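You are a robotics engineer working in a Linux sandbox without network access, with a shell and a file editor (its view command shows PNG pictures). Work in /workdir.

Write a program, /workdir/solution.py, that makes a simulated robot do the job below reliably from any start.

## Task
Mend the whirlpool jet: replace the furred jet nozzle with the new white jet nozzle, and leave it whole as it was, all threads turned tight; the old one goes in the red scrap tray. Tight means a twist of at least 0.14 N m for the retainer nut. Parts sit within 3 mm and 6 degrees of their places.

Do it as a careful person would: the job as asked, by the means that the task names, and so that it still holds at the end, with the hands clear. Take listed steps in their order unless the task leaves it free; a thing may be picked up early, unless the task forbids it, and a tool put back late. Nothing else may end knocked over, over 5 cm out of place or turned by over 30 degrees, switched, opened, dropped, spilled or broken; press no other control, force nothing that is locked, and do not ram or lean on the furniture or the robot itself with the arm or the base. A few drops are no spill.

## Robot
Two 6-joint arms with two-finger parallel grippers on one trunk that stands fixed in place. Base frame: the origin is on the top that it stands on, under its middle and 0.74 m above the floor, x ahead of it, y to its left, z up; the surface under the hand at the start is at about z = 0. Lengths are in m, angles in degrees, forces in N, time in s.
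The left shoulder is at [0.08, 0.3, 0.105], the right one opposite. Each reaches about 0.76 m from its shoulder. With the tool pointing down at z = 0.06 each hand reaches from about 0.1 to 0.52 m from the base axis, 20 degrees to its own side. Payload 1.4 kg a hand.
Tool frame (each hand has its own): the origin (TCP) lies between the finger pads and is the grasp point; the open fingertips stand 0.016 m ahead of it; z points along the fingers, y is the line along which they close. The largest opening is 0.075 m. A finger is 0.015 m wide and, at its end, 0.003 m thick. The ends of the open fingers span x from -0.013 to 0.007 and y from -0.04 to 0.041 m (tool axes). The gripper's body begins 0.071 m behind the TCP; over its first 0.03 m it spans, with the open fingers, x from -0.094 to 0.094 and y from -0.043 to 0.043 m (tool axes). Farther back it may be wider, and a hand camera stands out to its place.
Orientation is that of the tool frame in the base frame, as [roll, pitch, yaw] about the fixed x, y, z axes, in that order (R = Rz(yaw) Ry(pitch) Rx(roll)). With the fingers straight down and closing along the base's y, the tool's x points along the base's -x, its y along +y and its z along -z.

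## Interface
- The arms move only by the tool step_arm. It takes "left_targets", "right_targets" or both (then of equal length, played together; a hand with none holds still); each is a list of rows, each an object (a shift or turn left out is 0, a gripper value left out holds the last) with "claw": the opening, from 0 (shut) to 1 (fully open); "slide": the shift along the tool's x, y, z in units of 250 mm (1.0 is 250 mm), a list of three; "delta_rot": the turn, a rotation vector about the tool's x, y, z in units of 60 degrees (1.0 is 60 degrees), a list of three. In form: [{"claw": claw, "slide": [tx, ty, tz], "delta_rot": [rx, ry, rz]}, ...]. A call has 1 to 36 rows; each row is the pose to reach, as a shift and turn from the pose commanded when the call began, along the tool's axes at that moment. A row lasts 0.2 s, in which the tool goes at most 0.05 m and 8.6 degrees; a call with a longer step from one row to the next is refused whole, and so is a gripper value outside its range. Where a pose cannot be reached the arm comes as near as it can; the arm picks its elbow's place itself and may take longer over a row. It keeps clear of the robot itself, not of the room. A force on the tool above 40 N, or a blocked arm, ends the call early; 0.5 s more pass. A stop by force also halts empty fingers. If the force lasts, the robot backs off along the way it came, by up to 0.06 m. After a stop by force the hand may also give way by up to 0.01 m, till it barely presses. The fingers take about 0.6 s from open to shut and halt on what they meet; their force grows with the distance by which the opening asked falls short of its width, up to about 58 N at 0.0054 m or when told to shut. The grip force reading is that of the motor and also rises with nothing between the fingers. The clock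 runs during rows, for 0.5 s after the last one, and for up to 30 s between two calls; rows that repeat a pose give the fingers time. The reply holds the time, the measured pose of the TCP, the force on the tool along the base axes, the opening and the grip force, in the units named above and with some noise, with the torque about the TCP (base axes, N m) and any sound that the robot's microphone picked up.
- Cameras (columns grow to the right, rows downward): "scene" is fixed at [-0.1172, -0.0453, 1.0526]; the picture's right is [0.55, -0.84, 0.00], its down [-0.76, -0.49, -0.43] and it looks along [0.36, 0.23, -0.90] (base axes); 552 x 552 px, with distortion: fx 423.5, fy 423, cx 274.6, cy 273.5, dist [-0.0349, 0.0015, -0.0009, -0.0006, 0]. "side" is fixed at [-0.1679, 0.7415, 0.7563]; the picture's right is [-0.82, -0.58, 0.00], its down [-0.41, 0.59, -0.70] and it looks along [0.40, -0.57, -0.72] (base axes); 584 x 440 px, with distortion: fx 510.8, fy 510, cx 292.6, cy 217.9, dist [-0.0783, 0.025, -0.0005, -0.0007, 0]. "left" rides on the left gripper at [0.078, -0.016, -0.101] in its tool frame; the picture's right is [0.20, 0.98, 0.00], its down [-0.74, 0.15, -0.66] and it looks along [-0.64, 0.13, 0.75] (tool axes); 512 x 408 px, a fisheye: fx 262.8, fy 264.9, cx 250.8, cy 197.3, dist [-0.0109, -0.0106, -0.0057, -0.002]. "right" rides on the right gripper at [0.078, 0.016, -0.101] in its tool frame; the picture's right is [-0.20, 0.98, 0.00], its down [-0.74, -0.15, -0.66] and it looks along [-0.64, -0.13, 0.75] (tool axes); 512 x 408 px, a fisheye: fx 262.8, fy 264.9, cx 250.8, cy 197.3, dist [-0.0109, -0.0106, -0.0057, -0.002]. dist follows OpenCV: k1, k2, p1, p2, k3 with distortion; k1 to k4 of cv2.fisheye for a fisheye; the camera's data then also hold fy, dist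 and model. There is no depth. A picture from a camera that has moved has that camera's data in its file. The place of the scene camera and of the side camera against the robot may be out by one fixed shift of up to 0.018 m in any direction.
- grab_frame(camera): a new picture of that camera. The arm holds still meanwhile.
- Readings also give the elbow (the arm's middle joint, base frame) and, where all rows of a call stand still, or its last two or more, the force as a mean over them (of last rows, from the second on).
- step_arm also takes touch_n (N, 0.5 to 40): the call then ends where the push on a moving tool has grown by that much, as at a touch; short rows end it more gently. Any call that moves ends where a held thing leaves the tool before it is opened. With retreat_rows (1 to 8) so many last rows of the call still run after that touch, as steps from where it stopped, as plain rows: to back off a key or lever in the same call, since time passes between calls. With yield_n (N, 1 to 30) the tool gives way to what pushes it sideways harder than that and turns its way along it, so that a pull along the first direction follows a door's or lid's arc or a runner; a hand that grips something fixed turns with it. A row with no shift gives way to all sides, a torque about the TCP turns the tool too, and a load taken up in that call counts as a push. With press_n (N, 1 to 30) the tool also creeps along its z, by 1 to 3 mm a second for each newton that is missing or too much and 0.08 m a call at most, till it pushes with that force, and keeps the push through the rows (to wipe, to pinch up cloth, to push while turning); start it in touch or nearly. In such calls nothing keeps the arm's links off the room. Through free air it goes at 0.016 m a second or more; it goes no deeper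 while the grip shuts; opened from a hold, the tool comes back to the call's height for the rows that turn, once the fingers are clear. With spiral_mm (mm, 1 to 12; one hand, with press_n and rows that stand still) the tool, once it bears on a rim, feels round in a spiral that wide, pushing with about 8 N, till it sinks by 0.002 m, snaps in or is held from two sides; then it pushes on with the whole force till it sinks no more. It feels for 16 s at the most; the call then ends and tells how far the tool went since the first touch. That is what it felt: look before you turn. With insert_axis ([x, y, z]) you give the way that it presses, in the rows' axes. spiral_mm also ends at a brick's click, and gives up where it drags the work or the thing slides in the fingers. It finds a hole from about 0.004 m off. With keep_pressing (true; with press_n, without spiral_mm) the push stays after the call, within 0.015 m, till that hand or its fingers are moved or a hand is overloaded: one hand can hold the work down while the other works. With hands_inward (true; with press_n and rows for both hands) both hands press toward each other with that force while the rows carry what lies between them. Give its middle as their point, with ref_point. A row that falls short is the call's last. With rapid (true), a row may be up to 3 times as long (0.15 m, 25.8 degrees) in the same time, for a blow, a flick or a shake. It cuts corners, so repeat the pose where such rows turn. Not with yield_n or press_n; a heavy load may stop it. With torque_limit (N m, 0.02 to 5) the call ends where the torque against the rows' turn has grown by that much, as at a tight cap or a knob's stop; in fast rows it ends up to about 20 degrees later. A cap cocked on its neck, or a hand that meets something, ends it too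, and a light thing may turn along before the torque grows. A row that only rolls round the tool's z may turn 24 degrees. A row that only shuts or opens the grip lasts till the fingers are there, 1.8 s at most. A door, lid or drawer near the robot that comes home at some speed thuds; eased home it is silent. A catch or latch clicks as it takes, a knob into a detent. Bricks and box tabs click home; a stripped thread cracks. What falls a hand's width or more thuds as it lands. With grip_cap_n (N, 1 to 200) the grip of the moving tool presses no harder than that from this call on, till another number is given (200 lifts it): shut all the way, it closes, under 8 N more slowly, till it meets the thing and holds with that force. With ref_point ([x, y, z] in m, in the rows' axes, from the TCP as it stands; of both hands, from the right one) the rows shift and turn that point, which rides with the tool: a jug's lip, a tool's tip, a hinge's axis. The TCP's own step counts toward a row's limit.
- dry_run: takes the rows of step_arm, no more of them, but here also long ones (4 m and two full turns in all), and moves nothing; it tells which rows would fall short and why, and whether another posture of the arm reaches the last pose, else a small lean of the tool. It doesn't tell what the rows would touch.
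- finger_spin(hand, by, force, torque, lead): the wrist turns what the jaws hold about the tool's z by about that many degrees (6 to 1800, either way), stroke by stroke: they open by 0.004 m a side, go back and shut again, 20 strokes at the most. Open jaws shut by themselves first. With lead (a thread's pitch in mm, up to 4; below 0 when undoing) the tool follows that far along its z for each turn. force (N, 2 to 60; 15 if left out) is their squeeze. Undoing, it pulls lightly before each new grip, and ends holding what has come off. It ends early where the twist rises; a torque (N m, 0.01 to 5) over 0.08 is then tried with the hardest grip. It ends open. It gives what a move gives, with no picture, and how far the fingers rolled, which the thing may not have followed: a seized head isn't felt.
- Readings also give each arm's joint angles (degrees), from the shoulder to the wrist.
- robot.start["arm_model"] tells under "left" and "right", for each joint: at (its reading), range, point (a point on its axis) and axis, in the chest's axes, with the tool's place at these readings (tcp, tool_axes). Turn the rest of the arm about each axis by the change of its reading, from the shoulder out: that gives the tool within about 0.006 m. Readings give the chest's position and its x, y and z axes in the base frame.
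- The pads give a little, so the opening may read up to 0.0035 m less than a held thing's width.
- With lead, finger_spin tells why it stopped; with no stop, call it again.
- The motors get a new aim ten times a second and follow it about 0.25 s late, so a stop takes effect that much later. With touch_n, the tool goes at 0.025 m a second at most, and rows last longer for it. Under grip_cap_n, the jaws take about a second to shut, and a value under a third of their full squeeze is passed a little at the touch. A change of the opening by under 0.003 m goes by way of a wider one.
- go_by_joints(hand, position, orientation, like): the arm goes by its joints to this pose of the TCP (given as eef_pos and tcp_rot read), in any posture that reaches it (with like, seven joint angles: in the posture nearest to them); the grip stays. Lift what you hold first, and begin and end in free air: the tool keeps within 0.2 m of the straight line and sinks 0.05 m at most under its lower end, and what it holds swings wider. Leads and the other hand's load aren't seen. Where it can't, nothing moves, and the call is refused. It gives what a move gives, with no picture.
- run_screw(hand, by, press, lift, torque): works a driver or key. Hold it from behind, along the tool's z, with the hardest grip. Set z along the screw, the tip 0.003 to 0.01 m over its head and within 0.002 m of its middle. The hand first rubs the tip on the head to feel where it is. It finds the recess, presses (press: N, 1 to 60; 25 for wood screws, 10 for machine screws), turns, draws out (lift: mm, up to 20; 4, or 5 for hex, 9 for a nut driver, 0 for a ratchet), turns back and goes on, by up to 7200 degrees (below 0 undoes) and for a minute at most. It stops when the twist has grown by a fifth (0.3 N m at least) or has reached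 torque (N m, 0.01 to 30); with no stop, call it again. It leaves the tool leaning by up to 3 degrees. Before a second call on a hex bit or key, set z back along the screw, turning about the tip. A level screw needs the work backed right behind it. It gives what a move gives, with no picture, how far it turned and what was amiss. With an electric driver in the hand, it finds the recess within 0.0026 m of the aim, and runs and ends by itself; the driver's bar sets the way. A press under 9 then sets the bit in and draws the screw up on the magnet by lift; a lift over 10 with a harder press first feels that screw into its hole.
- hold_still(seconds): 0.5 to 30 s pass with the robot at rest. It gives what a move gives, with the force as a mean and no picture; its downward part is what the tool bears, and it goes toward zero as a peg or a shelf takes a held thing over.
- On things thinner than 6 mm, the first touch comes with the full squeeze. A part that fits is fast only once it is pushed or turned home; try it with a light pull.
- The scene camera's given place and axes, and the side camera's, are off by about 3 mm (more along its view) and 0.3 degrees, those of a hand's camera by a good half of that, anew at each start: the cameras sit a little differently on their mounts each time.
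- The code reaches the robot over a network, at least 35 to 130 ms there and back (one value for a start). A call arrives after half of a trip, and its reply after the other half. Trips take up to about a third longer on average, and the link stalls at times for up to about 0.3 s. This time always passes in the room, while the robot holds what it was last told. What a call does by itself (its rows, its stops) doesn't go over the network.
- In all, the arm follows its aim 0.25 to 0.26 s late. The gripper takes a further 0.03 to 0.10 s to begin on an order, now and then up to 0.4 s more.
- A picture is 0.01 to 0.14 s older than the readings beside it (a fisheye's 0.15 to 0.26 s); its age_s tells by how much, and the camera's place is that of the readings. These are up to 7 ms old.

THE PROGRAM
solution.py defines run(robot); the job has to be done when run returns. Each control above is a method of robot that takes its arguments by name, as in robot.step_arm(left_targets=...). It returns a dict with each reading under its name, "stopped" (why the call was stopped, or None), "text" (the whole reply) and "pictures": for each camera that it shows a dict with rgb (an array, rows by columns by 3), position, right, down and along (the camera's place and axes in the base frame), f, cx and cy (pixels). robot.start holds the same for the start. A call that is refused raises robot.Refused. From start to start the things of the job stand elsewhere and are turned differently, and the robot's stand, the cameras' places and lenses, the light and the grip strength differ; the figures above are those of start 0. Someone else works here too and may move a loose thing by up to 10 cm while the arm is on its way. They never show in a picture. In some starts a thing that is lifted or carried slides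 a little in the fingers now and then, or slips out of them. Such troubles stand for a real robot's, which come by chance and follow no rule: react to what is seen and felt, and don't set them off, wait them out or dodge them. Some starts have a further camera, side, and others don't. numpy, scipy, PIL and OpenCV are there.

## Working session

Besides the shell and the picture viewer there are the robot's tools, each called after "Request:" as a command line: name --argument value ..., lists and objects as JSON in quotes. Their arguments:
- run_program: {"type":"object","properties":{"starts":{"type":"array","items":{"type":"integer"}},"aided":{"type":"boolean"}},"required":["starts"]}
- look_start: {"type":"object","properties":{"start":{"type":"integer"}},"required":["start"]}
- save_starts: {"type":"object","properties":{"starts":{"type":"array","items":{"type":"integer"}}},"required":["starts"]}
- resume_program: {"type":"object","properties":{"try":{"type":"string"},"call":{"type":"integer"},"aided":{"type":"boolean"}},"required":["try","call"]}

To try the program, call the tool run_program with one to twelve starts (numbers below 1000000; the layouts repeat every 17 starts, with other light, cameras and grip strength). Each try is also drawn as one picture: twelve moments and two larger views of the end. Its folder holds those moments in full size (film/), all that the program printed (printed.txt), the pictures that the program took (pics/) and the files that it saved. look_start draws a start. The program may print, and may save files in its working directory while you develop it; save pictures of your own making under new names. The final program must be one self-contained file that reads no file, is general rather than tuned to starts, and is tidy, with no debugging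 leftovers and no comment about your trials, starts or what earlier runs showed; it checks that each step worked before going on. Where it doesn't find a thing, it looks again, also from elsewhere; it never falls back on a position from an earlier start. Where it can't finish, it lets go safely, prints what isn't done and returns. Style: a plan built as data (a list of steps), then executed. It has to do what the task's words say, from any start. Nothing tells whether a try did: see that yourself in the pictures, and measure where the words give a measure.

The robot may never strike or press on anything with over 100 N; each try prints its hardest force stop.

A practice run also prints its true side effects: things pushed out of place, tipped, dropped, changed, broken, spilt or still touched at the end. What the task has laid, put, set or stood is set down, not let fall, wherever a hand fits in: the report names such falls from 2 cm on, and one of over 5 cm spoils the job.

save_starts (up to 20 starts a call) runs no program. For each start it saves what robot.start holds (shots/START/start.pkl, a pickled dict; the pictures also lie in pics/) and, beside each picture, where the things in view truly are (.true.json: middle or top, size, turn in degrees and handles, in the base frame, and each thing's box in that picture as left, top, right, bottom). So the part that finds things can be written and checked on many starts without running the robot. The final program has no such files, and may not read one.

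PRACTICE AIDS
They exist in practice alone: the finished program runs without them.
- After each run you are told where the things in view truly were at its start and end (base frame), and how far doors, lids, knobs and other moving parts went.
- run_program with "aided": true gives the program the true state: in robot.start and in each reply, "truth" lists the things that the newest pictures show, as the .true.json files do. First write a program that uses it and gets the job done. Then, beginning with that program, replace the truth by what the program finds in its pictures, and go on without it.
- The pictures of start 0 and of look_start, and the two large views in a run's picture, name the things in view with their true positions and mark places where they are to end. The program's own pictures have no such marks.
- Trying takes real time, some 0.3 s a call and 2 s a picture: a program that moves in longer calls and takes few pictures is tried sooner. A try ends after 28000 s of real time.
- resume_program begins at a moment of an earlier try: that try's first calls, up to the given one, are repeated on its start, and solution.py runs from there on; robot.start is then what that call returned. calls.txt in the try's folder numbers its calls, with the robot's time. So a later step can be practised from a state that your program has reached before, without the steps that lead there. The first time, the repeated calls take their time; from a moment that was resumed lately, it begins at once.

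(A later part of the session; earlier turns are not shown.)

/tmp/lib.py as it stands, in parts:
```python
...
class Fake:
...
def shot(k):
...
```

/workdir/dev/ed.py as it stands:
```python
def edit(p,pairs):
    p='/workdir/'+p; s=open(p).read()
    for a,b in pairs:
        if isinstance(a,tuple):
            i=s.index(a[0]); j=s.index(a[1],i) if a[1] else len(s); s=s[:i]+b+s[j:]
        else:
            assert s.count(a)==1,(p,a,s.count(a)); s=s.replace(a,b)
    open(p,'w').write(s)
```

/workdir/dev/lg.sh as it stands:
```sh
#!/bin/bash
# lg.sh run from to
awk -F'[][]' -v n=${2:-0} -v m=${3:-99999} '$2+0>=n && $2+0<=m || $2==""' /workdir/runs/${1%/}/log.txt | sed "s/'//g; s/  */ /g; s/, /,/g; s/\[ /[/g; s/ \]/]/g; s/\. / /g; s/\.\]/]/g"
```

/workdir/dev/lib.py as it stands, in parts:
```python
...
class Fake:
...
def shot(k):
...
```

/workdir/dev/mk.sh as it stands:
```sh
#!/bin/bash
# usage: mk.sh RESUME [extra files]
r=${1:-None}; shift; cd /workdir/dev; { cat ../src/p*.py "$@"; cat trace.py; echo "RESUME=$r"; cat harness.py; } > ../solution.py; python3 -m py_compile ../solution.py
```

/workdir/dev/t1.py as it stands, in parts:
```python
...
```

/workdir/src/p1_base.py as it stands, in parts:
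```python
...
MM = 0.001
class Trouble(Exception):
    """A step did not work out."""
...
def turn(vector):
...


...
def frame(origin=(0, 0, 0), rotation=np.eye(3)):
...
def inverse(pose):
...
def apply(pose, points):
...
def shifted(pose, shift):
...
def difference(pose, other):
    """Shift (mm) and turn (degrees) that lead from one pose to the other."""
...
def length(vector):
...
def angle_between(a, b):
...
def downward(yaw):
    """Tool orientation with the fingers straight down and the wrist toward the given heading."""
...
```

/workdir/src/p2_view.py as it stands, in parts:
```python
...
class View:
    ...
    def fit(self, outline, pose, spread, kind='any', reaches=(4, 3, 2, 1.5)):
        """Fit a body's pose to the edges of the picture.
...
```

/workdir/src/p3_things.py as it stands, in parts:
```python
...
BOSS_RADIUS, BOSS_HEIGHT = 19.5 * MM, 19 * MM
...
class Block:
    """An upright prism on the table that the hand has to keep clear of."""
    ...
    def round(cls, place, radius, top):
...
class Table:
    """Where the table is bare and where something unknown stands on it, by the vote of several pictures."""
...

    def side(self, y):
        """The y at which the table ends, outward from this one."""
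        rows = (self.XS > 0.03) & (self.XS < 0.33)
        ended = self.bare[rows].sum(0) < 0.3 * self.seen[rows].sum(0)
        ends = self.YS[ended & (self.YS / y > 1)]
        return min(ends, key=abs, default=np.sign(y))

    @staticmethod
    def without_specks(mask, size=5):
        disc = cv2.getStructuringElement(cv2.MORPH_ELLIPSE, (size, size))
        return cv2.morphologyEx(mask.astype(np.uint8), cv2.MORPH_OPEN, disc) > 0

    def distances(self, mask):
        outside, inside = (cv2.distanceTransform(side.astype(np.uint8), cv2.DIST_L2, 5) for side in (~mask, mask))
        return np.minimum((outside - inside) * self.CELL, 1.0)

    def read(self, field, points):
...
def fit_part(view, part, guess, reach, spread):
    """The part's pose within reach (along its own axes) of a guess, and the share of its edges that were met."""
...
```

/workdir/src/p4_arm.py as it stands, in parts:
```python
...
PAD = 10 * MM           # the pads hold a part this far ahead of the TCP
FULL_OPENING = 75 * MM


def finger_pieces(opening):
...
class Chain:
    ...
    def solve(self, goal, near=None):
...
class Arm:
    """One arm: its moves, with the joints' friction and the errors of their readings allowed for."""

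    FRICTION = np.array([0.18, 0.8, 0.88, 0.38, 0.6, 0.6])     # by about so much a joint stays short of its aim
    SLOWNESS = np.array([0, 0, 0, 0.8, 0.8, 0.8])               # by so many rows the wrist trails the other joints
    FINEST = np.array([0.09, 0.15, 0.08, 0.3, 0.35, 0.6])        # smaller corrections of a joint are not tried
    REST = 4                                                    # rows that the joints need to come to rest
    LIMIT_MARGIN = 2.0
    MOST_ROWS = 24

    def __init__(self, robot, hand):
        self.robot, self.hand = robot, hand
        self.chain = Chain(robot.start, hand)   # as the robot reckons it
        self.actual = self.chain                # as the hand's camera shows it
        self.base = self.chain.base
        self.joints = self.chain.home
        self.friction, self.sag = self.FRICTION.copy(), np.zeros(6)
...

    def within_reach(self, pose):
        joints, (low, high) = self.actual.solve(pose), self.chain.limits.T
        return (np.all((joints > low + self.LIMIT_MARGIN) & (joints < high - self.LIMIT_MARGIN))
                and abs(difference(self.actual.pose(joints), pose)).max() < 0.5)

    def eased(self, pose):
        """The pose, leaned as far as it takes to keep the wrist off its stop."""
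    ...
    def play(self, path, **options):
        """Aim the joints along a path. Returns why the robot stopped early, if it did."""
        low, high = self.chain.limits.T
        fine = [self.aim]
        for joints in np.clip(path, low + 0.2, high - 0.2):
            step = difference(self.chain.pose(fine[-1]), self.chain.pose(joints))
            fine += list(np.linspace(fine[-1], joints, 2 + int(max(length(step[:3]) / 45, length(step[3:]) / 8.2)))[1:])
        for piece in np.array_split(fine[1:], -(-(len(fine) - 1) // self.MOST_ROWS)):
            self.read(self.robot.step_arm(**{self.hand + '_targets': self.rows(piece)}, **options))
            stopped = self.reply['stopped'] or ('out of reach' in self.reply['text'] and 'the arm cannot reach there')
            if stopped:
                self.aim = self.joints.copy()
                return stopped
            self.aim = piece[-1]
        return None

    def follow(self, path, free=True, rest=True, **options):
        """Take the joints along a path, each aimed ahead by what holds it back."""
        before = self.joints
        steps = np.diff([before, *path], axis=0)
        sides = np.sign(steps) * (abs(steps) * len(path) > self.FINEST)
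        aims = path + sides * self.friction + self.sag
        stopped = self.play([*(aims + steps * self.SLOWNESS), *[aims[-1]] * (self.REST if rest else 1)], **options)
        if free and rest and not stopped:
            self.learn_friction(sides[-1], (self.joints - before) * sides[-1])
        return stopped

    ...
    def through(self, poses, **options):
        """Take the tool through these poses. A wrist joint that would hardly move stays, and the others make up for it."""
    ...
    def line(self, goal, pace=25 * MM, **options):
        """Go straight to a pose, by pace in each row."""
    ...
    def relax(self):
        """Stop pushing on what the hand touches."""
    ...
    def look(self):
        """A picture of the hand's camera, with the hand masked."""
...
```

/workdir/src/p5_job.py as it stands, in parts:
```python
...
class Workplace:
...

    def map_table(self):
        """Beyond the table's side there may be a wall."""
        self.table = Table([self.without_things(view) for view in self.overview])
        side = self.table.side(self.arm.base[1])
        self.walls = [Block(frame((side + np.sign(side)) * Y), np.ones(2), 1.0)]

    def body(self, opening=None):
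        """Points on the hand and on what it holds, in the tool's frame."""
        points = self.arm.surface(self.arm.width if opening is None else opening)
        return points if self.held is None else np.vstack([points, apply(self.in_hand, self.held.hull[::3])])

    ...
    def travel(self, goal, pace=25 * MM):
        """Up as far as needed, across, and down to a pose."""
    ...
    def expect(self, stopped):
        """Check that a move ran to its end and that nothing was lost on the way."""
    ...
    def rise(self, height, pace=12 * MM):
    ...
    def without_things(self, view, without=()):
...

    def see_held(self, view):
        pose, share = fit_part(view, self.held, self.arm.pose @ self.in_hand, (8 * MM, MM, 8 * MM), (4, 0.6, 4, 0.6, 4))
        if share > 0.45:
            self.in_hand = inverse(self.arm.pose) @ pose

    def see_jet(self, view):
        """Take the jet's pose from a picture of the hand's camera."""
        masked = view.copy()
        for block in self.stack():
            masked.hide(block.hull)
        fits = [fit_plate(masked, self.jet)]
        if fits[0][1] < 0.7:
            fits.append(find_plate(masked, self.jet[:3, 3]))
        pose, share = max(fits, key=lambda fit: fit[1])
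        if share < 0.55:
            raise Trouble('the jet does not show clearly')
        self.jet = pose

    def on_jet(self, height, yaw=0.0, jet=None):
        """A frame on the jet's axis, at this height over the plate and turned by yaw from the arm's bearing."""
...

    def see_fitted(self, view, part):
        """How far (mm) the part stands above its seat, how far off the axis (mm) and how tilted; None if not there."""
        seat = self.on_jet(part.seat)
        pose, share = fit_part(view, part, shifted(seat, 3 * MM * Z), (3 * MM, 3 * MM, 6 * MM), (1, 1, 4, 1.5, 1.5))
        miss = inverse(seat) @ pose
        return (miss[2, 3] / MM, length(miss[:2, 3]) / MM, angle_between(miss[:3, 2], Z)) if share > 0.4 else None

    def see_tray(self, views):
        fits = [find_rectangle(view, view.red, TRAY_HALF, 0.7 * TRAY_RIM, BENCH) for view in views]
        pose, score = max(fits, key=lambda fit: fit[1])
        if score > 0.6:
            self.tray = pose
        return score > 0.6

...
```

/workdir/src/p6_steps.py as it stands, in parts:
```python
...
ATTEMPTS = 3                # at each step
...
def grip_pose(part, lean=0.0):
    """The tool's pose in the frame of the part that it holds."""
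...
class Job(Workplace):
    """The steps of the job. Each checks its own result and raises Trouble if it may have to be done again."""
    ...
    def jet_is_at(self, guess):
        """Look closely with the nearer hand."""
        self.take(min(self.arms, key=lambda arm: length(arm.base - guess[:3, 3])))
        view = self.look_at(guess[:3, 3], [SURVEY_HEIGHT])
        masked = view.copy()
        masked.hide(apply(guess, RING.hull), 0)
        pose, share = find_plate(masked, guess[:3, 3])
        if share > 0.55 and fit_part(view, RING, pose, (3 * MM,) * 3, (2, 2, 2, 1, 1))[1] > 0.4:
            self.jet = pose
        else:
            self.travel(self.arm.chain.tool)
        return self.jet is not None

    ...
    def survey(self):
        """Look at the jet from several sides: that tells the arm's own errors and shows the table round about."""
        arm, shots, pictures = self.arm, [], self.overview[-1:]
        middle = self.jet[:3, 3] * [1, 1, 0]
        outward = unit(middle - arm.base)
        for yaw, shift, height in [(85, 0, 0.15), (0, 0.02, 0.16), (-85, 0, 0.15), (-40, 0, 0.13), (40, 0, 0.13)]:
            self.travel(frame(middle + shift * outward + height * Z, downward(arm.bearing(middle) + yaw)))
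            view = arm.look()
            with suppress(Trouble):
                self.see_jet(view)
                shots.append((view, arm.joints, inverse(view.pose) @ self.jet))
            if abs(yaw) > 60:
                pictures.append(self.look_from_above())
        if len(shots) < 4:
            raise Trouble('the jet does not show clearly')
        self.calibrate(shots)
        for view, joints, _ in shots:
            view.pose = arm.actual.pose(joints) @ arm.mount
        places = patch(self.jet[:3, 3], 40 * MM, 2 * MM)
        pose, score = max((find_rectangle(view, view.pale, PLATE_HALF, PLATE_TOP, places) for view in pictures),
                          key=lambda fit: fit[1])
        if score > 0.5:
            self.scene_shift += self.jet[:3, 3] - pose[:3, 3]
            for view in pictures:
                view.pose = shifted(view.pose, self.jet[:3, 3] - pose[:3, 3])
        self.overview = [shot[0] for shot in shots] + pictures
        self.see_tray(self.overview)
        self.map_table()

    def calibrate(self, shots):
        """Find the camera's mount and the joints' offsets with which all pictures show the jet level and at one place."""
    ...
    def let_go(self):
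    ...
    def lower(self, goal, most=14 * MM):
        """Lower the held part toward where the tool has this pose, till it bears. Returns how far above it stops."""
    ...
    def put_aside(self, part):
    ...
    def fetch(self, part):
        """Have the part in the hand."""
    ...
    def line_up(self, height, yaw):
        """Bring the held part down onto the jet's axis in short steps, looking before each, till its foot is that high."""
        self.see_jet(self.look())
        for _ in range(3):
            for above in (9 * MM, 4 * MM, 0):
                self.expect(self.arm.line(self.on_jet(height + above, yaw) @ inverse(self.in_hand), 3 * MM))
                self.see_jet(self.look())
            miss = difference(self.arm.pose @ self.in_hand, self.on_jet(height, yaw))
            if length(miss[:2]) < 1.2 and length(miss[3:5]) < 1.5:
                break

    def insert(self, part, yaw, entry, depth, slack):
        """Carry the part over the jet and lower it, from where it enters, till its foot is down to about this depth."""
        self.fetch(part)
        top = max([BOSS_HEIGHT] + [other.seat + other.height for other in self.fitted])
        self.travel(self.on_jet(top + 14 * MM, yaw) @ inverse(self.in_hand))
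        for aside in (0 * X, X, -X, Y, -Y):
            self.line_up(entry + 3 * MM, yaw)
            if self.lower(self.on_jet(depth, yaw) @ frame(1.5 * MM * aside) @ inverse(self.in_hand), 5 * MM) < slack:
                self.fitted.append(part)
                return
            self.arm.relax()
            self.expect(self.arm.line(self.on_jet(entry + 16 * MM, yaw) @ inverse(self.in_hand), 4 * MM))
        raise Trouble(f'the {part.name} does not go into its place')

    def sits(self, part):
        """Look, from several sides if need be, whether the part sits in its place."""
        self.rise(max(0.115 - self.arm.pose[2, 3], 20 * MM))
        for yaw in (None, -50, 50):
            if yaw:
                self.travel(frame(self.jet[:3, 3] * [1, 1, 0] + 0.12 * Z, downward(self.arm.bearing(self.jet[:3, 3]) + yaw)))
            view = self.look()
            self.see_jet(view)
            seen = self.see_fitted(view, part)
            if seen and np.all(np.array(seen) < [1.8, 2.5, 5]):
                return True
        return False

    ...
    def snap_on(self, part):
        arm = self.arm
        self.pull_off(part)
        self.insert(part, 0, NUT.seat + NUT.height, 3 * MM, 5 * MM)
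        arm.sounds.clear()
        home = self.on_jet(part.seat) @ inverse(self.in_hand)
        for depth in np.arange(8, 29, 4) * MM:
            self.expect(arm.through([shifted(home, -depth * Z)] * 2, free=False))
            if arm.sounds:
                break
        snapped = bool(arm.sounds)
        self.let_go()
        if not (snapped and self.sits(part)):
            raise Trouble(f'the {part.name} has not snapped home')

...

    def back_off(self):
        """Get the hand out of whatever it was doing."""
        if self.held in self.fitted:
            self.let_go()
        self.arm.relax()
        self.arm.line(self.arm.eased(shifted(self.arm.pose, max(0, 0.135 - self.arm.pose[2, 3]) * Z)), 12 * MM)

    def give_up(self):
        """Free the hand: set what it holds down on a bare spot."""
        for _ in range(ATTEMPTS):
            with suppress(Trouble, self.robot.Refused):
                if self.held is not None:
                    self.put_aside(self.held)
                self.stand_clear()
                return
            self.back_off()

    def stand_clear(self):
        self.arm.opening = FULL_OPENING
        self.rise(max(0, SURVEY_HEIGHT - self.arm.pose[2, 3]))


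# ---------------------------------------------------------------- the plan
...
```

```bash
cd /workdir && cat > dev/t2.py <<'E'
exec(open('/workdir/dev/lib.py').read())
st,T=shot(0); job=Job(Fake(st)); a=job.arm; print(a.chain.limits.T)
for r in (0.12,0.17,0.22,0.27,0.33,0.4):
    print(r,[round(a.chain.solve(frame(a.base+r*X+z*Z,downward(0)))[3],1) for z in (0.03,0.08,0.11,0.13,0.16,0.19)])
E
python3 dev/t2.py; dev/lg.sh 018_start14 596 663 | grep -v 'look S\|in_hand\| jet <' | tail -42 | cut -c1-170
```

```text
[[-148.  -88.    2.  -88.    2. -118.]
 [ 173.  118.  175.   88.  178.  118.]]
0.12 [np.float64(57.5), np.float64(70.3), np.float64(77.2), np.float64(81.7), np.float64(88.1), np.float64(94.5)]
0.17 [np.float64(53.9), np.float64(66.4), np.float64(73.4), np.float64(78.0), np.float64(84.7), np.float64(91.4)]
0.22 [np.float64(53.2), np.float64(65.1), np.float64(72.0), np.float64(76.5), np.float64(83.4), np.float64(90.3)]
0.27 [np.float64(54.8), np.float64(66.0), np.float64(72.7), np.float64(77.3), np.float64(84.2), np.float64(91.4)]
0.33 [np.float64(59.3), np.float64(69.9), np.float64(76.6), np.float64(81.3), np.float64(88.6), np.float64(96.9)]
0.4 [np.float64(68.6), np.float64(79.7), np.float64(87.4), np.float64(93.6), np.float64(107.5), np.float64(122.8)]
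[621] mv t1148 n13 <[292.7 126.1 96] z[-14.7 10.8] y143> lag [0.7 -0.1 3.5 1.3 0.3 -0.3] F [8.8 -6.3 10.5] Tz -0.02 w 54.6 
[622] mv t1150 n10 <[292.7 127.2 96.5] z[-13.8 9.9] y143> lag [0.5 -1.1 3 1.5 0.3 -1.3] F [7.4 -6.1 6.3] Tz 0.16 w 54.6 
[622] lower () -> 0.00984
[623] mv t1151 n2 <[293.1 126.8 96.5] z[-13.8 9.9] y143> lag [0.7 -0.9 1 -0.7 0.2 -0.3] F [-7 6.1 -3.2] Tz 0.05 w 54.6 
[624] mv t1154 n13 <[310.3 115.2 109.3] z[-10.7 7.6] y143> lag [0.5 -0.3 0.3 7.9 0.1 -0.2] F [-7.3 4.7 -2.6] Tz -0.04 w 54.6 
[625] fit_part (trim ring) -> (<[309.6 115.5 77.8] z[-6.1 5.2] y-37>,0.276)
[626] mv t1159 n16 <[307.5 116.9 109.2] z[-10.8 7.6] y143> lag [0.6 -1.9 1.9 7.4 0.2 -0.3] F [7.3 -5.4 1.9] Tz -0.08 w 54.6 
[627] fit_part (trim ring) -> (<[299.9 121.9 89.6] z[-4.6 4.1] y-37>,0.232)
[628] mv t1163 n15 <[303.4 119.7 106.9] z[-11.6 8.3] y143> lag [0.8 -1.9 1.9 6.3 0.2 -0.2] F [7.5 -5.3 2] Tz -0.06 w 54.6 
[629] fit_part (trim ring) -> (<[295.6 124.9 87.5] z[-4.1 3.9] y-37>,0.209)
[630] mv t1167 n13 <[300.4 122.4 105.7] z[-12.4 8.8] y143> lag [0.8 -0.6 2.2 5 0.2 -0.2] F [4.1 -3.6 3.4] Tz -0.05 w 54.6 
[631] fit_part (trim ring) -> (<[297.7 124.1 77.1] z[-5 4.3] y-37>,0.27)
[632] mv t1168 n14 <[302.9 120.8 106.5] z[-11.9 8.4] y143> lag [0.7 -0.7 -1.3 7.2 0.2 -0.2] F [-6.2 4.1 -2.5] Tz -0.02 w 54.6 [left hand out of reach,approached as far as
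[632] snap the trim ring on: the arm cannot reach there
[633] mv t1169 n2 <[302.3 119.1 106.4] z[-11.6 8.4] y143> lag [0.3 -0.7 0.8 -0.4 0.1 -0.3] F [-1.2 1.7 -0.9] Tz -0.04 w 54.6 
[634] mv t1171 n7 <[304 116 131.3] z[-4.6 3.1] y142> lag [0.4 -1.9 1.2 0.6 0.2 -0.3] F [6.8 -4.7 2.8] Tz -0.05 w 54.6 
[637] mv t1174 n5 <[306.3 114.3 158.9] z[-0.6 0.1] y142> lag [0.7 -1.6 0.3 -0 0.1 -0.1] F [-0.2 1.2 -3.6] Tz 0.00 w 54.6 
[638] mv t1177 n12 <[148 135.8 157.1] z[5.3 8.1] y86> lag [0.9 -1.2 1.5 -0.4 0.6 0] F [1.1 -3.5 2.1] Tz 0.02 w 54.6 
[639] mv t1180 n8 <[144.5 133.5 51.5] z[0.8 21.7] y87> lag [0.6 -0.7 1.2 0.1 -0.3 -0.2] F [-1.3 1.2 0.9] Tz -0.09 w 54.6 
[640] fit_part (trim ring) -> (<[146.9 144.3 17.2] z[0.3 2.8] y-92>,0.295)
[641] mv t1182 n7 <[144.9 135.4 38.7] z[1 21.6] y86> lag [0.1 0.9 2.4 -2.7 0.1 -1] F [-0.2 -4 6.8] Tz 0.07 w 54.6 
[642] mv t1184 n7 <[145.1 135.5 38.4] z[1 21.7] y86> lag [0.1 0.9 2.3 -2.4 0.2 -0.3] F [-0.5 -4.8 8.4] Tz -0.07 w 54.6 
[642] lower () -> 0.0119
[643] mv t1185 n2 <[145.1 135.7 39] z[1.1 21.7] y86> lag [0.6 -0.5 0.8 -0.7 0.2 -0.1] F [0.1 -2.5 1.3] Tz 0.03 w 54.6 
[644] mv t1188 n13 <[146.7 133.7 135.9] z[3.7 12.7] y87> lag [0.7 -0.5 -0.7 1 0 0] F [1.1 0.8 -4.1] Tz -0.04 w 54.6 
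[647] mv t1191 n5 <[146.5 134 130.7] z[2.9 15.8] y87> lag [0.4 -0.4 -1 -0 0.1 0.1] F [-0.3 4.7 -3.1] Tz -0.04 w 54.6 
[648] mv t1193 n7 <[145.6 135.6 55.2] z[1.3 21.1] y86> lag [0.6 0.8 0.8 -0.1 0.4 -0.1] F [-0.8 0.3 1.6] Tz 0.07 w 54.6 
[649] fit_part (trim ring) -> (<[148.3 146.1 20.7] z[0.5 3.3] y-94>,0.312)
[650] mv t1195 n7 <[145.2 134.5 38.6] z[1.3 21.1] y86> lag [0.6 1.5 2.2 -2.2 0.3 -0.5] F [-0.3 -0.2 5.2] Tz 0.10 w 54.6 
[651] mv t1197 n7 <[145.3 134.9 38.3] z[1.3 21.2] y86> lag [0.1 1.3 2.2 -2 0.2 -0.2] F [-1.2 0.5 9.3] Tz -0.05 w 54.6 
[651] lower () -> 0.0118
[652] mv t1198 n2 <[145.3 134.6 38.9] z[1.4 21.2] y86> lag [0.4 -0.6 0.9 -0.6 0.2 -0.2] F [-2.1 4 -0.2] Tz 0.00 w 54.6 
[653] mv t1201 n13 <[147.7 132.2 136] z[3.6 13.5] y87> lag [0.9 -1.4 -0.2 0.5 0.1 0.1] F [1.2 0.8 -3.9] Tz -0.08 w 54.6 
[656] mv t1204 n5 <[148.7 129.2 134.3] z[3.4 14.2] y87> lag [0.6 0 -0.1 0.4 0 0.2] F [-0.9 4.1 -2.7] Tz -0.04 w 54.6 
[657] mv t1206 n8 <[146.7 130.8 53.7] z[1.5 20.7] y86> lag [0.7 -0 1.6 0.4 0.4 -0.2] F [-0.1 -0.9 2.1] Tz 0.06 w 54.6 
[658] fit_part (trim ring) -> (<[148.9 141 19.5] z[0.3 3.8] y-94>,0.302)
[659] mv t1208 n7 <[145.1 136.1 38.4] z[1.1 22] y86> lag [0.4 0.7 2.5 -2.8 0.3 -0.4] F [-0.1 -4.6 9] Tz 0.04 w 54.6 
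[660] mv t1210 n7 <[145.6 136.5 38.1] z[1.3 21.5] y86> lag [0.2 -0 2 -2.1 0.1 -0.2] F [-0.5 -6.7 7.8] Tz 0.05 w 54.6 
[660] lower () -> 0.0116
[661] mv t1211 n2 <[145.6 136.7 38.6] z[1.3 21.6] y86> lag [0.5 -0.7 0.9 -0.6 0.2 -0.2] F [-0.7 -0.5 0.8] Tz 0.07 w 54.6 
[662] mv t1215 n13 <[147.5 134.4 133.9] z[3.9 13] y87> lag [0.7 -0.8 -1.1 1.5 0 -0] F [0.2 0.2 -3.9] Tz -0.02 w 54.6 
[662] not done: snap the trim ring on; stand clear
```

```bash
cd /workdir && cp -r src dev/src_018 && cat > /tmp/e.py <<'E'
exec(open('/workdir/dev/ed.py').read())
edit('src/p3_things.py',[
(('    def side(self, y):','    @staticmethod\n    def without_specks'),'''    def side(self, y):
        """The y, outward from this one, beyond which the table does not go on."""
        rows, columns = (self.XS > 0.03) & (self.XS < 0.33), np.flatnonzero(self.YS / y > 1)[::-int(np.sign(y))]
        votes = np.where(self.seen > 0, 0.25 - self.bare / np.maximum(self.seen, 1), 0)[rows][:, columns].sum(0)
        return self.YS[columns[np.cumsum(votes - 0.01).argmax()]]

'''),
])
edit('src/p4_arm.py',[
('    LIMIT_MARGIN = 2.0\n','    LIMIT_MARGIN = 2.5\n'),
('np.clip(path, low + 0.2, high - 0.2)','np.clip(path, low + 1.5, high - 1.5)'),
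('''    def within_reach(self, pose):
        joints, (low, high) = self.actual.solve(pose), self.chain.limits.T
        return (np.all((joints > low + self.LIMIT_MARGIN) & (joints < high - self.LIMIT_MARGIN))
                and abs(difference(self.actual.pose(joints), pose)).max() < 0.5)
''','''    def leeway(self, joints):
        """How far the joints are from the nearest of their stops."""
        low, high = self.chain.limits.T
        return np.minimum(joints - low, high - joints).min()

    def within_reach(self, pose):
        joints = self.actual.solve(pose)
        return self.leeway(joints) > self.LIMIT_MARGIN and abs(difference(self.actual.pose(joints), pose)).max() < 0.5
'''),
("stopped = self.reply['stopped'] or ('out of reach' in self.reply['text'] and 'the arm cannot reach there')","stopped = self.reply['stopped'] or ('out of reach' in self.reply['text'] and OUT_OF_REACH)"),
('''        before = self.joints
        steps = np.diff''','''        if self.leeway(path[-1]) < 0:
            return OUT_OF_REACH
        before = self.joints
        steps = np.diff'''),
('FULL_OPENING = 75 * MM\n',"FULL_OPENING = 75 * MM\nOUT_OF_REACH = 'the arm cannot reach there'\n"),
])
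edit('src/p5_job.py',[
(('    def see_held(self, view):','    def see_jet'),'''    def see_held(self, view):
        """Take the held part's pose from a picture; it may have slid or pivoted between the pads."""
        fits = []
        for angle in (0, -10, 10, -20, 20, -30, 30):
            pivot = frame(PAD * Z, turn(angle * Y)) @ frame(-PAD * Z)
            fits.append(fit_part(view, self.held, self.arm.pose @ pivot @ self.in_hand, (10 * MM, MM, 10 * MM),
                                 (4, 0.6, 4, 0.6, 4)))
            if fits[0][1] > 0.6:
                break
        pose, share = max(fits, key=lambda fit: fit[1])
        if share > 0.45:
            self.in_hand = inverse(self.arm.pose) @ pose

'''),
(('    def see_fitted(self, view, part):','    def see_tray'),'''    def see_fitted(self, view, part):
        """How far (mm) the part stands above its seat, how far off the axis (mm) and how tilted; None if not there."""
        seat = self.on_jet(part.seat)
        pose, share = fit_part(view, part, shifted(seat, 3 * MM * Z), (3 * MM, 3 * MM, 6 * MM), (1, 1, 4, 1.5, 1.5))
        miss = inverse(seat) @ pose
        sight = apply(inverse(seat), view.eye) - miss[:3, 3]
        foot = miss[:3, 3] - sight * (miss[:2, 3] @ sight[:2]) / (sight[:2] @ sight[:2])
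        return (foot[2] / MM, length(foot[:2]) / MM, angle_between(miss[:3, 2], Z)) if share > 0.4 else None

'''),
])
edit('src/p6_steps.py',[
('''            self.jet = pose
        else:
            self.travel(self.arm.chain.tool)''','''            self.jet = pose
            self.map_table()
        else:
            self.travel(self.arm.chain.tool)'''),
(('    def insert(self, part','    def sits'),'''    def grip_is_true(self):
        miss = difference(inverse(grip_pose(self.held)), self.in_hand)
        return length(miss[3:5]) < 7 and abs(miss[0]) < 7 and abs(miss[2]) < 7

    def bring(self, part, yaw):
        """Hold the part over the jet. If it sits askew in the fingers, set it down and take it anew."""
        top = max([BOSS_HEIGHT] + [other.seat + other.height for other in self.fitted])
        for _ in range(ATTEMPTS):
            self.fetch(part)
            if self.grip_is_true():
                self.travel(self.on_jet(top + 14 * MM, yaw) @ inverse(self.in_hand))
                self.see_jet(self.look())
                if self.grip_is_true():
                    return
            self.put_aside(part)
        raise Trouble(f'the {part.name} does not stay straight in the fingers')

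    def insert(self, part, yaw, entry, depth, slack):
        """Carry the part over the jet and lower it, from where it enters, till its foot is down to about this depth."""
        for aside in (0 * X, X, -X, Y, -Y):
            self.bring(part, yaw)
            self.line_up(entry + 3 * MM, yaw)
            self.arm.sounds.clear()
            if self.lower(self.on_jet(depth, yaw) @ frame(1.5 * MM * aside) @ inverse(self.in_hand), 5 * MM) < slack:
                self.fitted.append(part)
                return
            self.arm.relax()
            self.rise(16 * MM, 4 * MM)
        raise Trouble(f'the {part.name} does not go into its place')

'''),
('''        self.see_jet(self.look())
        for _ in range(3):
            for above''','''        for _ in range(3):
            for above'''),
('''        arm.sounds.clear()
        home = self.on_jet(part.seat) @ inverse(self.in_hand)
        for depth in np.arange(8, 29, 4) * MM:
            self.expect(arm.through([shifted(home, -depth * Z)] * 2, free=False))
            if arm.sounds:
                break
        snapped = bool(arm.sounds)
''','''        home = self.on_jet(part.seat) @ inverse(self.in_hand)
        for depth in np.arange(8, 29, 4) * MM:
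            if not arm.sounds:
                self.expect(arm.through([shifted(home, -depth * Z)] * 2, free=False))
        snapped = bool(arm.sounds)
'''),
(('    def back_off(self):','    def stand_clear'),'''    def back_off(self):
        """Get the hand out of whatever it was doing."""
        if self.held in self.fitted:
            self.let_go()
        self.arm.relax()
        self.arm.line(self.arm.eased(shifted(self.arm.pose, max(0, 0.135 - self.arm.pose[2, 3]) * Z)), 12 * MM)

    def give_up(self):
        """Free the hand: set what it holds down on a bare spot, or else on whatever is below it."""
        for _ in range(ATTEMPTS):
            if self.held is not None:
                with suppress(Trouble, self.robot.Refused):
                    self.put_aside(self.held)
                self.back_off()
        if self.held is not None:
            with suppress(Trouble, self.robot.Refused):
                self.lower(shifted(self.arm.pose, -(self.arm.pose @ self.in_hand)[2, 3] * Z))
            self.let_go()
        with suppress(Trouble, self.robot.Refused):
            self.stand_clear()

'''),
])
E
python3 /tmp/e.py && python3 dev/t1.py | cut -c1-100
```

```text
0 [233. 285.] 0.80 side 0.5360000000000011 room [31.22] home room [18.4]
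1 [276. 140.] 0.97 side 0.388000000000001 room [14.76] home room [29.87]
2 [232. 294.] 0.96 side 0.5440000000000011 room [4.26] home room [14.33]
3 [278. 144.] 0.95 side 0.30000000000000093 room [3.58] home room [-59.03]
4 [286. 132.] 0.95 side 0.30000000000000093 room [10.25] home room [-54.53]
5 [234. 284.] 0.79 side 0.5360000000000011 room [38.15] home room [26.02]
6 [ 298. -184.] 0.69 side 0.5880000000000012 room [36.21] home room [54.23]
7 [276.  136.8] 0.90 side 0.384000000000001 room [3.28] home room [16.46]
8 [227.71 286.29] 0.71 side 0.5360000000000011 room [38.69] home room [57.19]
9 [225.33 198.67] 1.00 side 0.44800000000000106 room [9.03] home room [12.58]
10 [276.   135.67] 1.00 side 0.384000000000001 room [15.94] home room [25.51]
11 [273.33 337.  ] 0.78 side 0.5800000000000012 room [-0.37] home room [49.11]
12 [227.6 192. ] 0.96 side 0.34000000000000097 room [3.23] home room [-18.98]
13 [228. 280.] 0.72 side 0.5360000000000011 room [48.1] home room [47.86]
14 [290.   143.33] 0.95 side 0.30000000000000093 room [6.05] home room [-59.18]
15 [280.   137.33] 0.95 side 0.384000000000001 room [5.77] home room [25.27]
16 [284. 140.] 1.00 side 0.388000000000001 room [6.05] home room [28.81]
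```

```bash
cd /workdir && cat > /tmp/e.py <<'E'
exec(open('/workdir/dev/ed.py').read())
edit('src/p5_job.py',[
(('    def map_table(self):','    def body('),'''    def map_table(self):
        self.table = Table([self.without_things(view) for view in self.overview])

    def map_wall(self):
        """Beyond the table's side there may be a wall."""
        side = self.table.side(self.arm.base[1])
        self.walls = [Block(frame((side + np.sign(side)) * Y), np.ones(2), 1.0)]

'''),
])
edit('src/p6_steps.py',[
('''        self.see_tray(self.overview)
        self.map_table()
''','''        self.see_tray(self.overview)
        self.map_table()
        self.map_wall()
'''),
])
E
python3 /tmp/e.py && dev/mk.sh None
```

```text
(no output)
```

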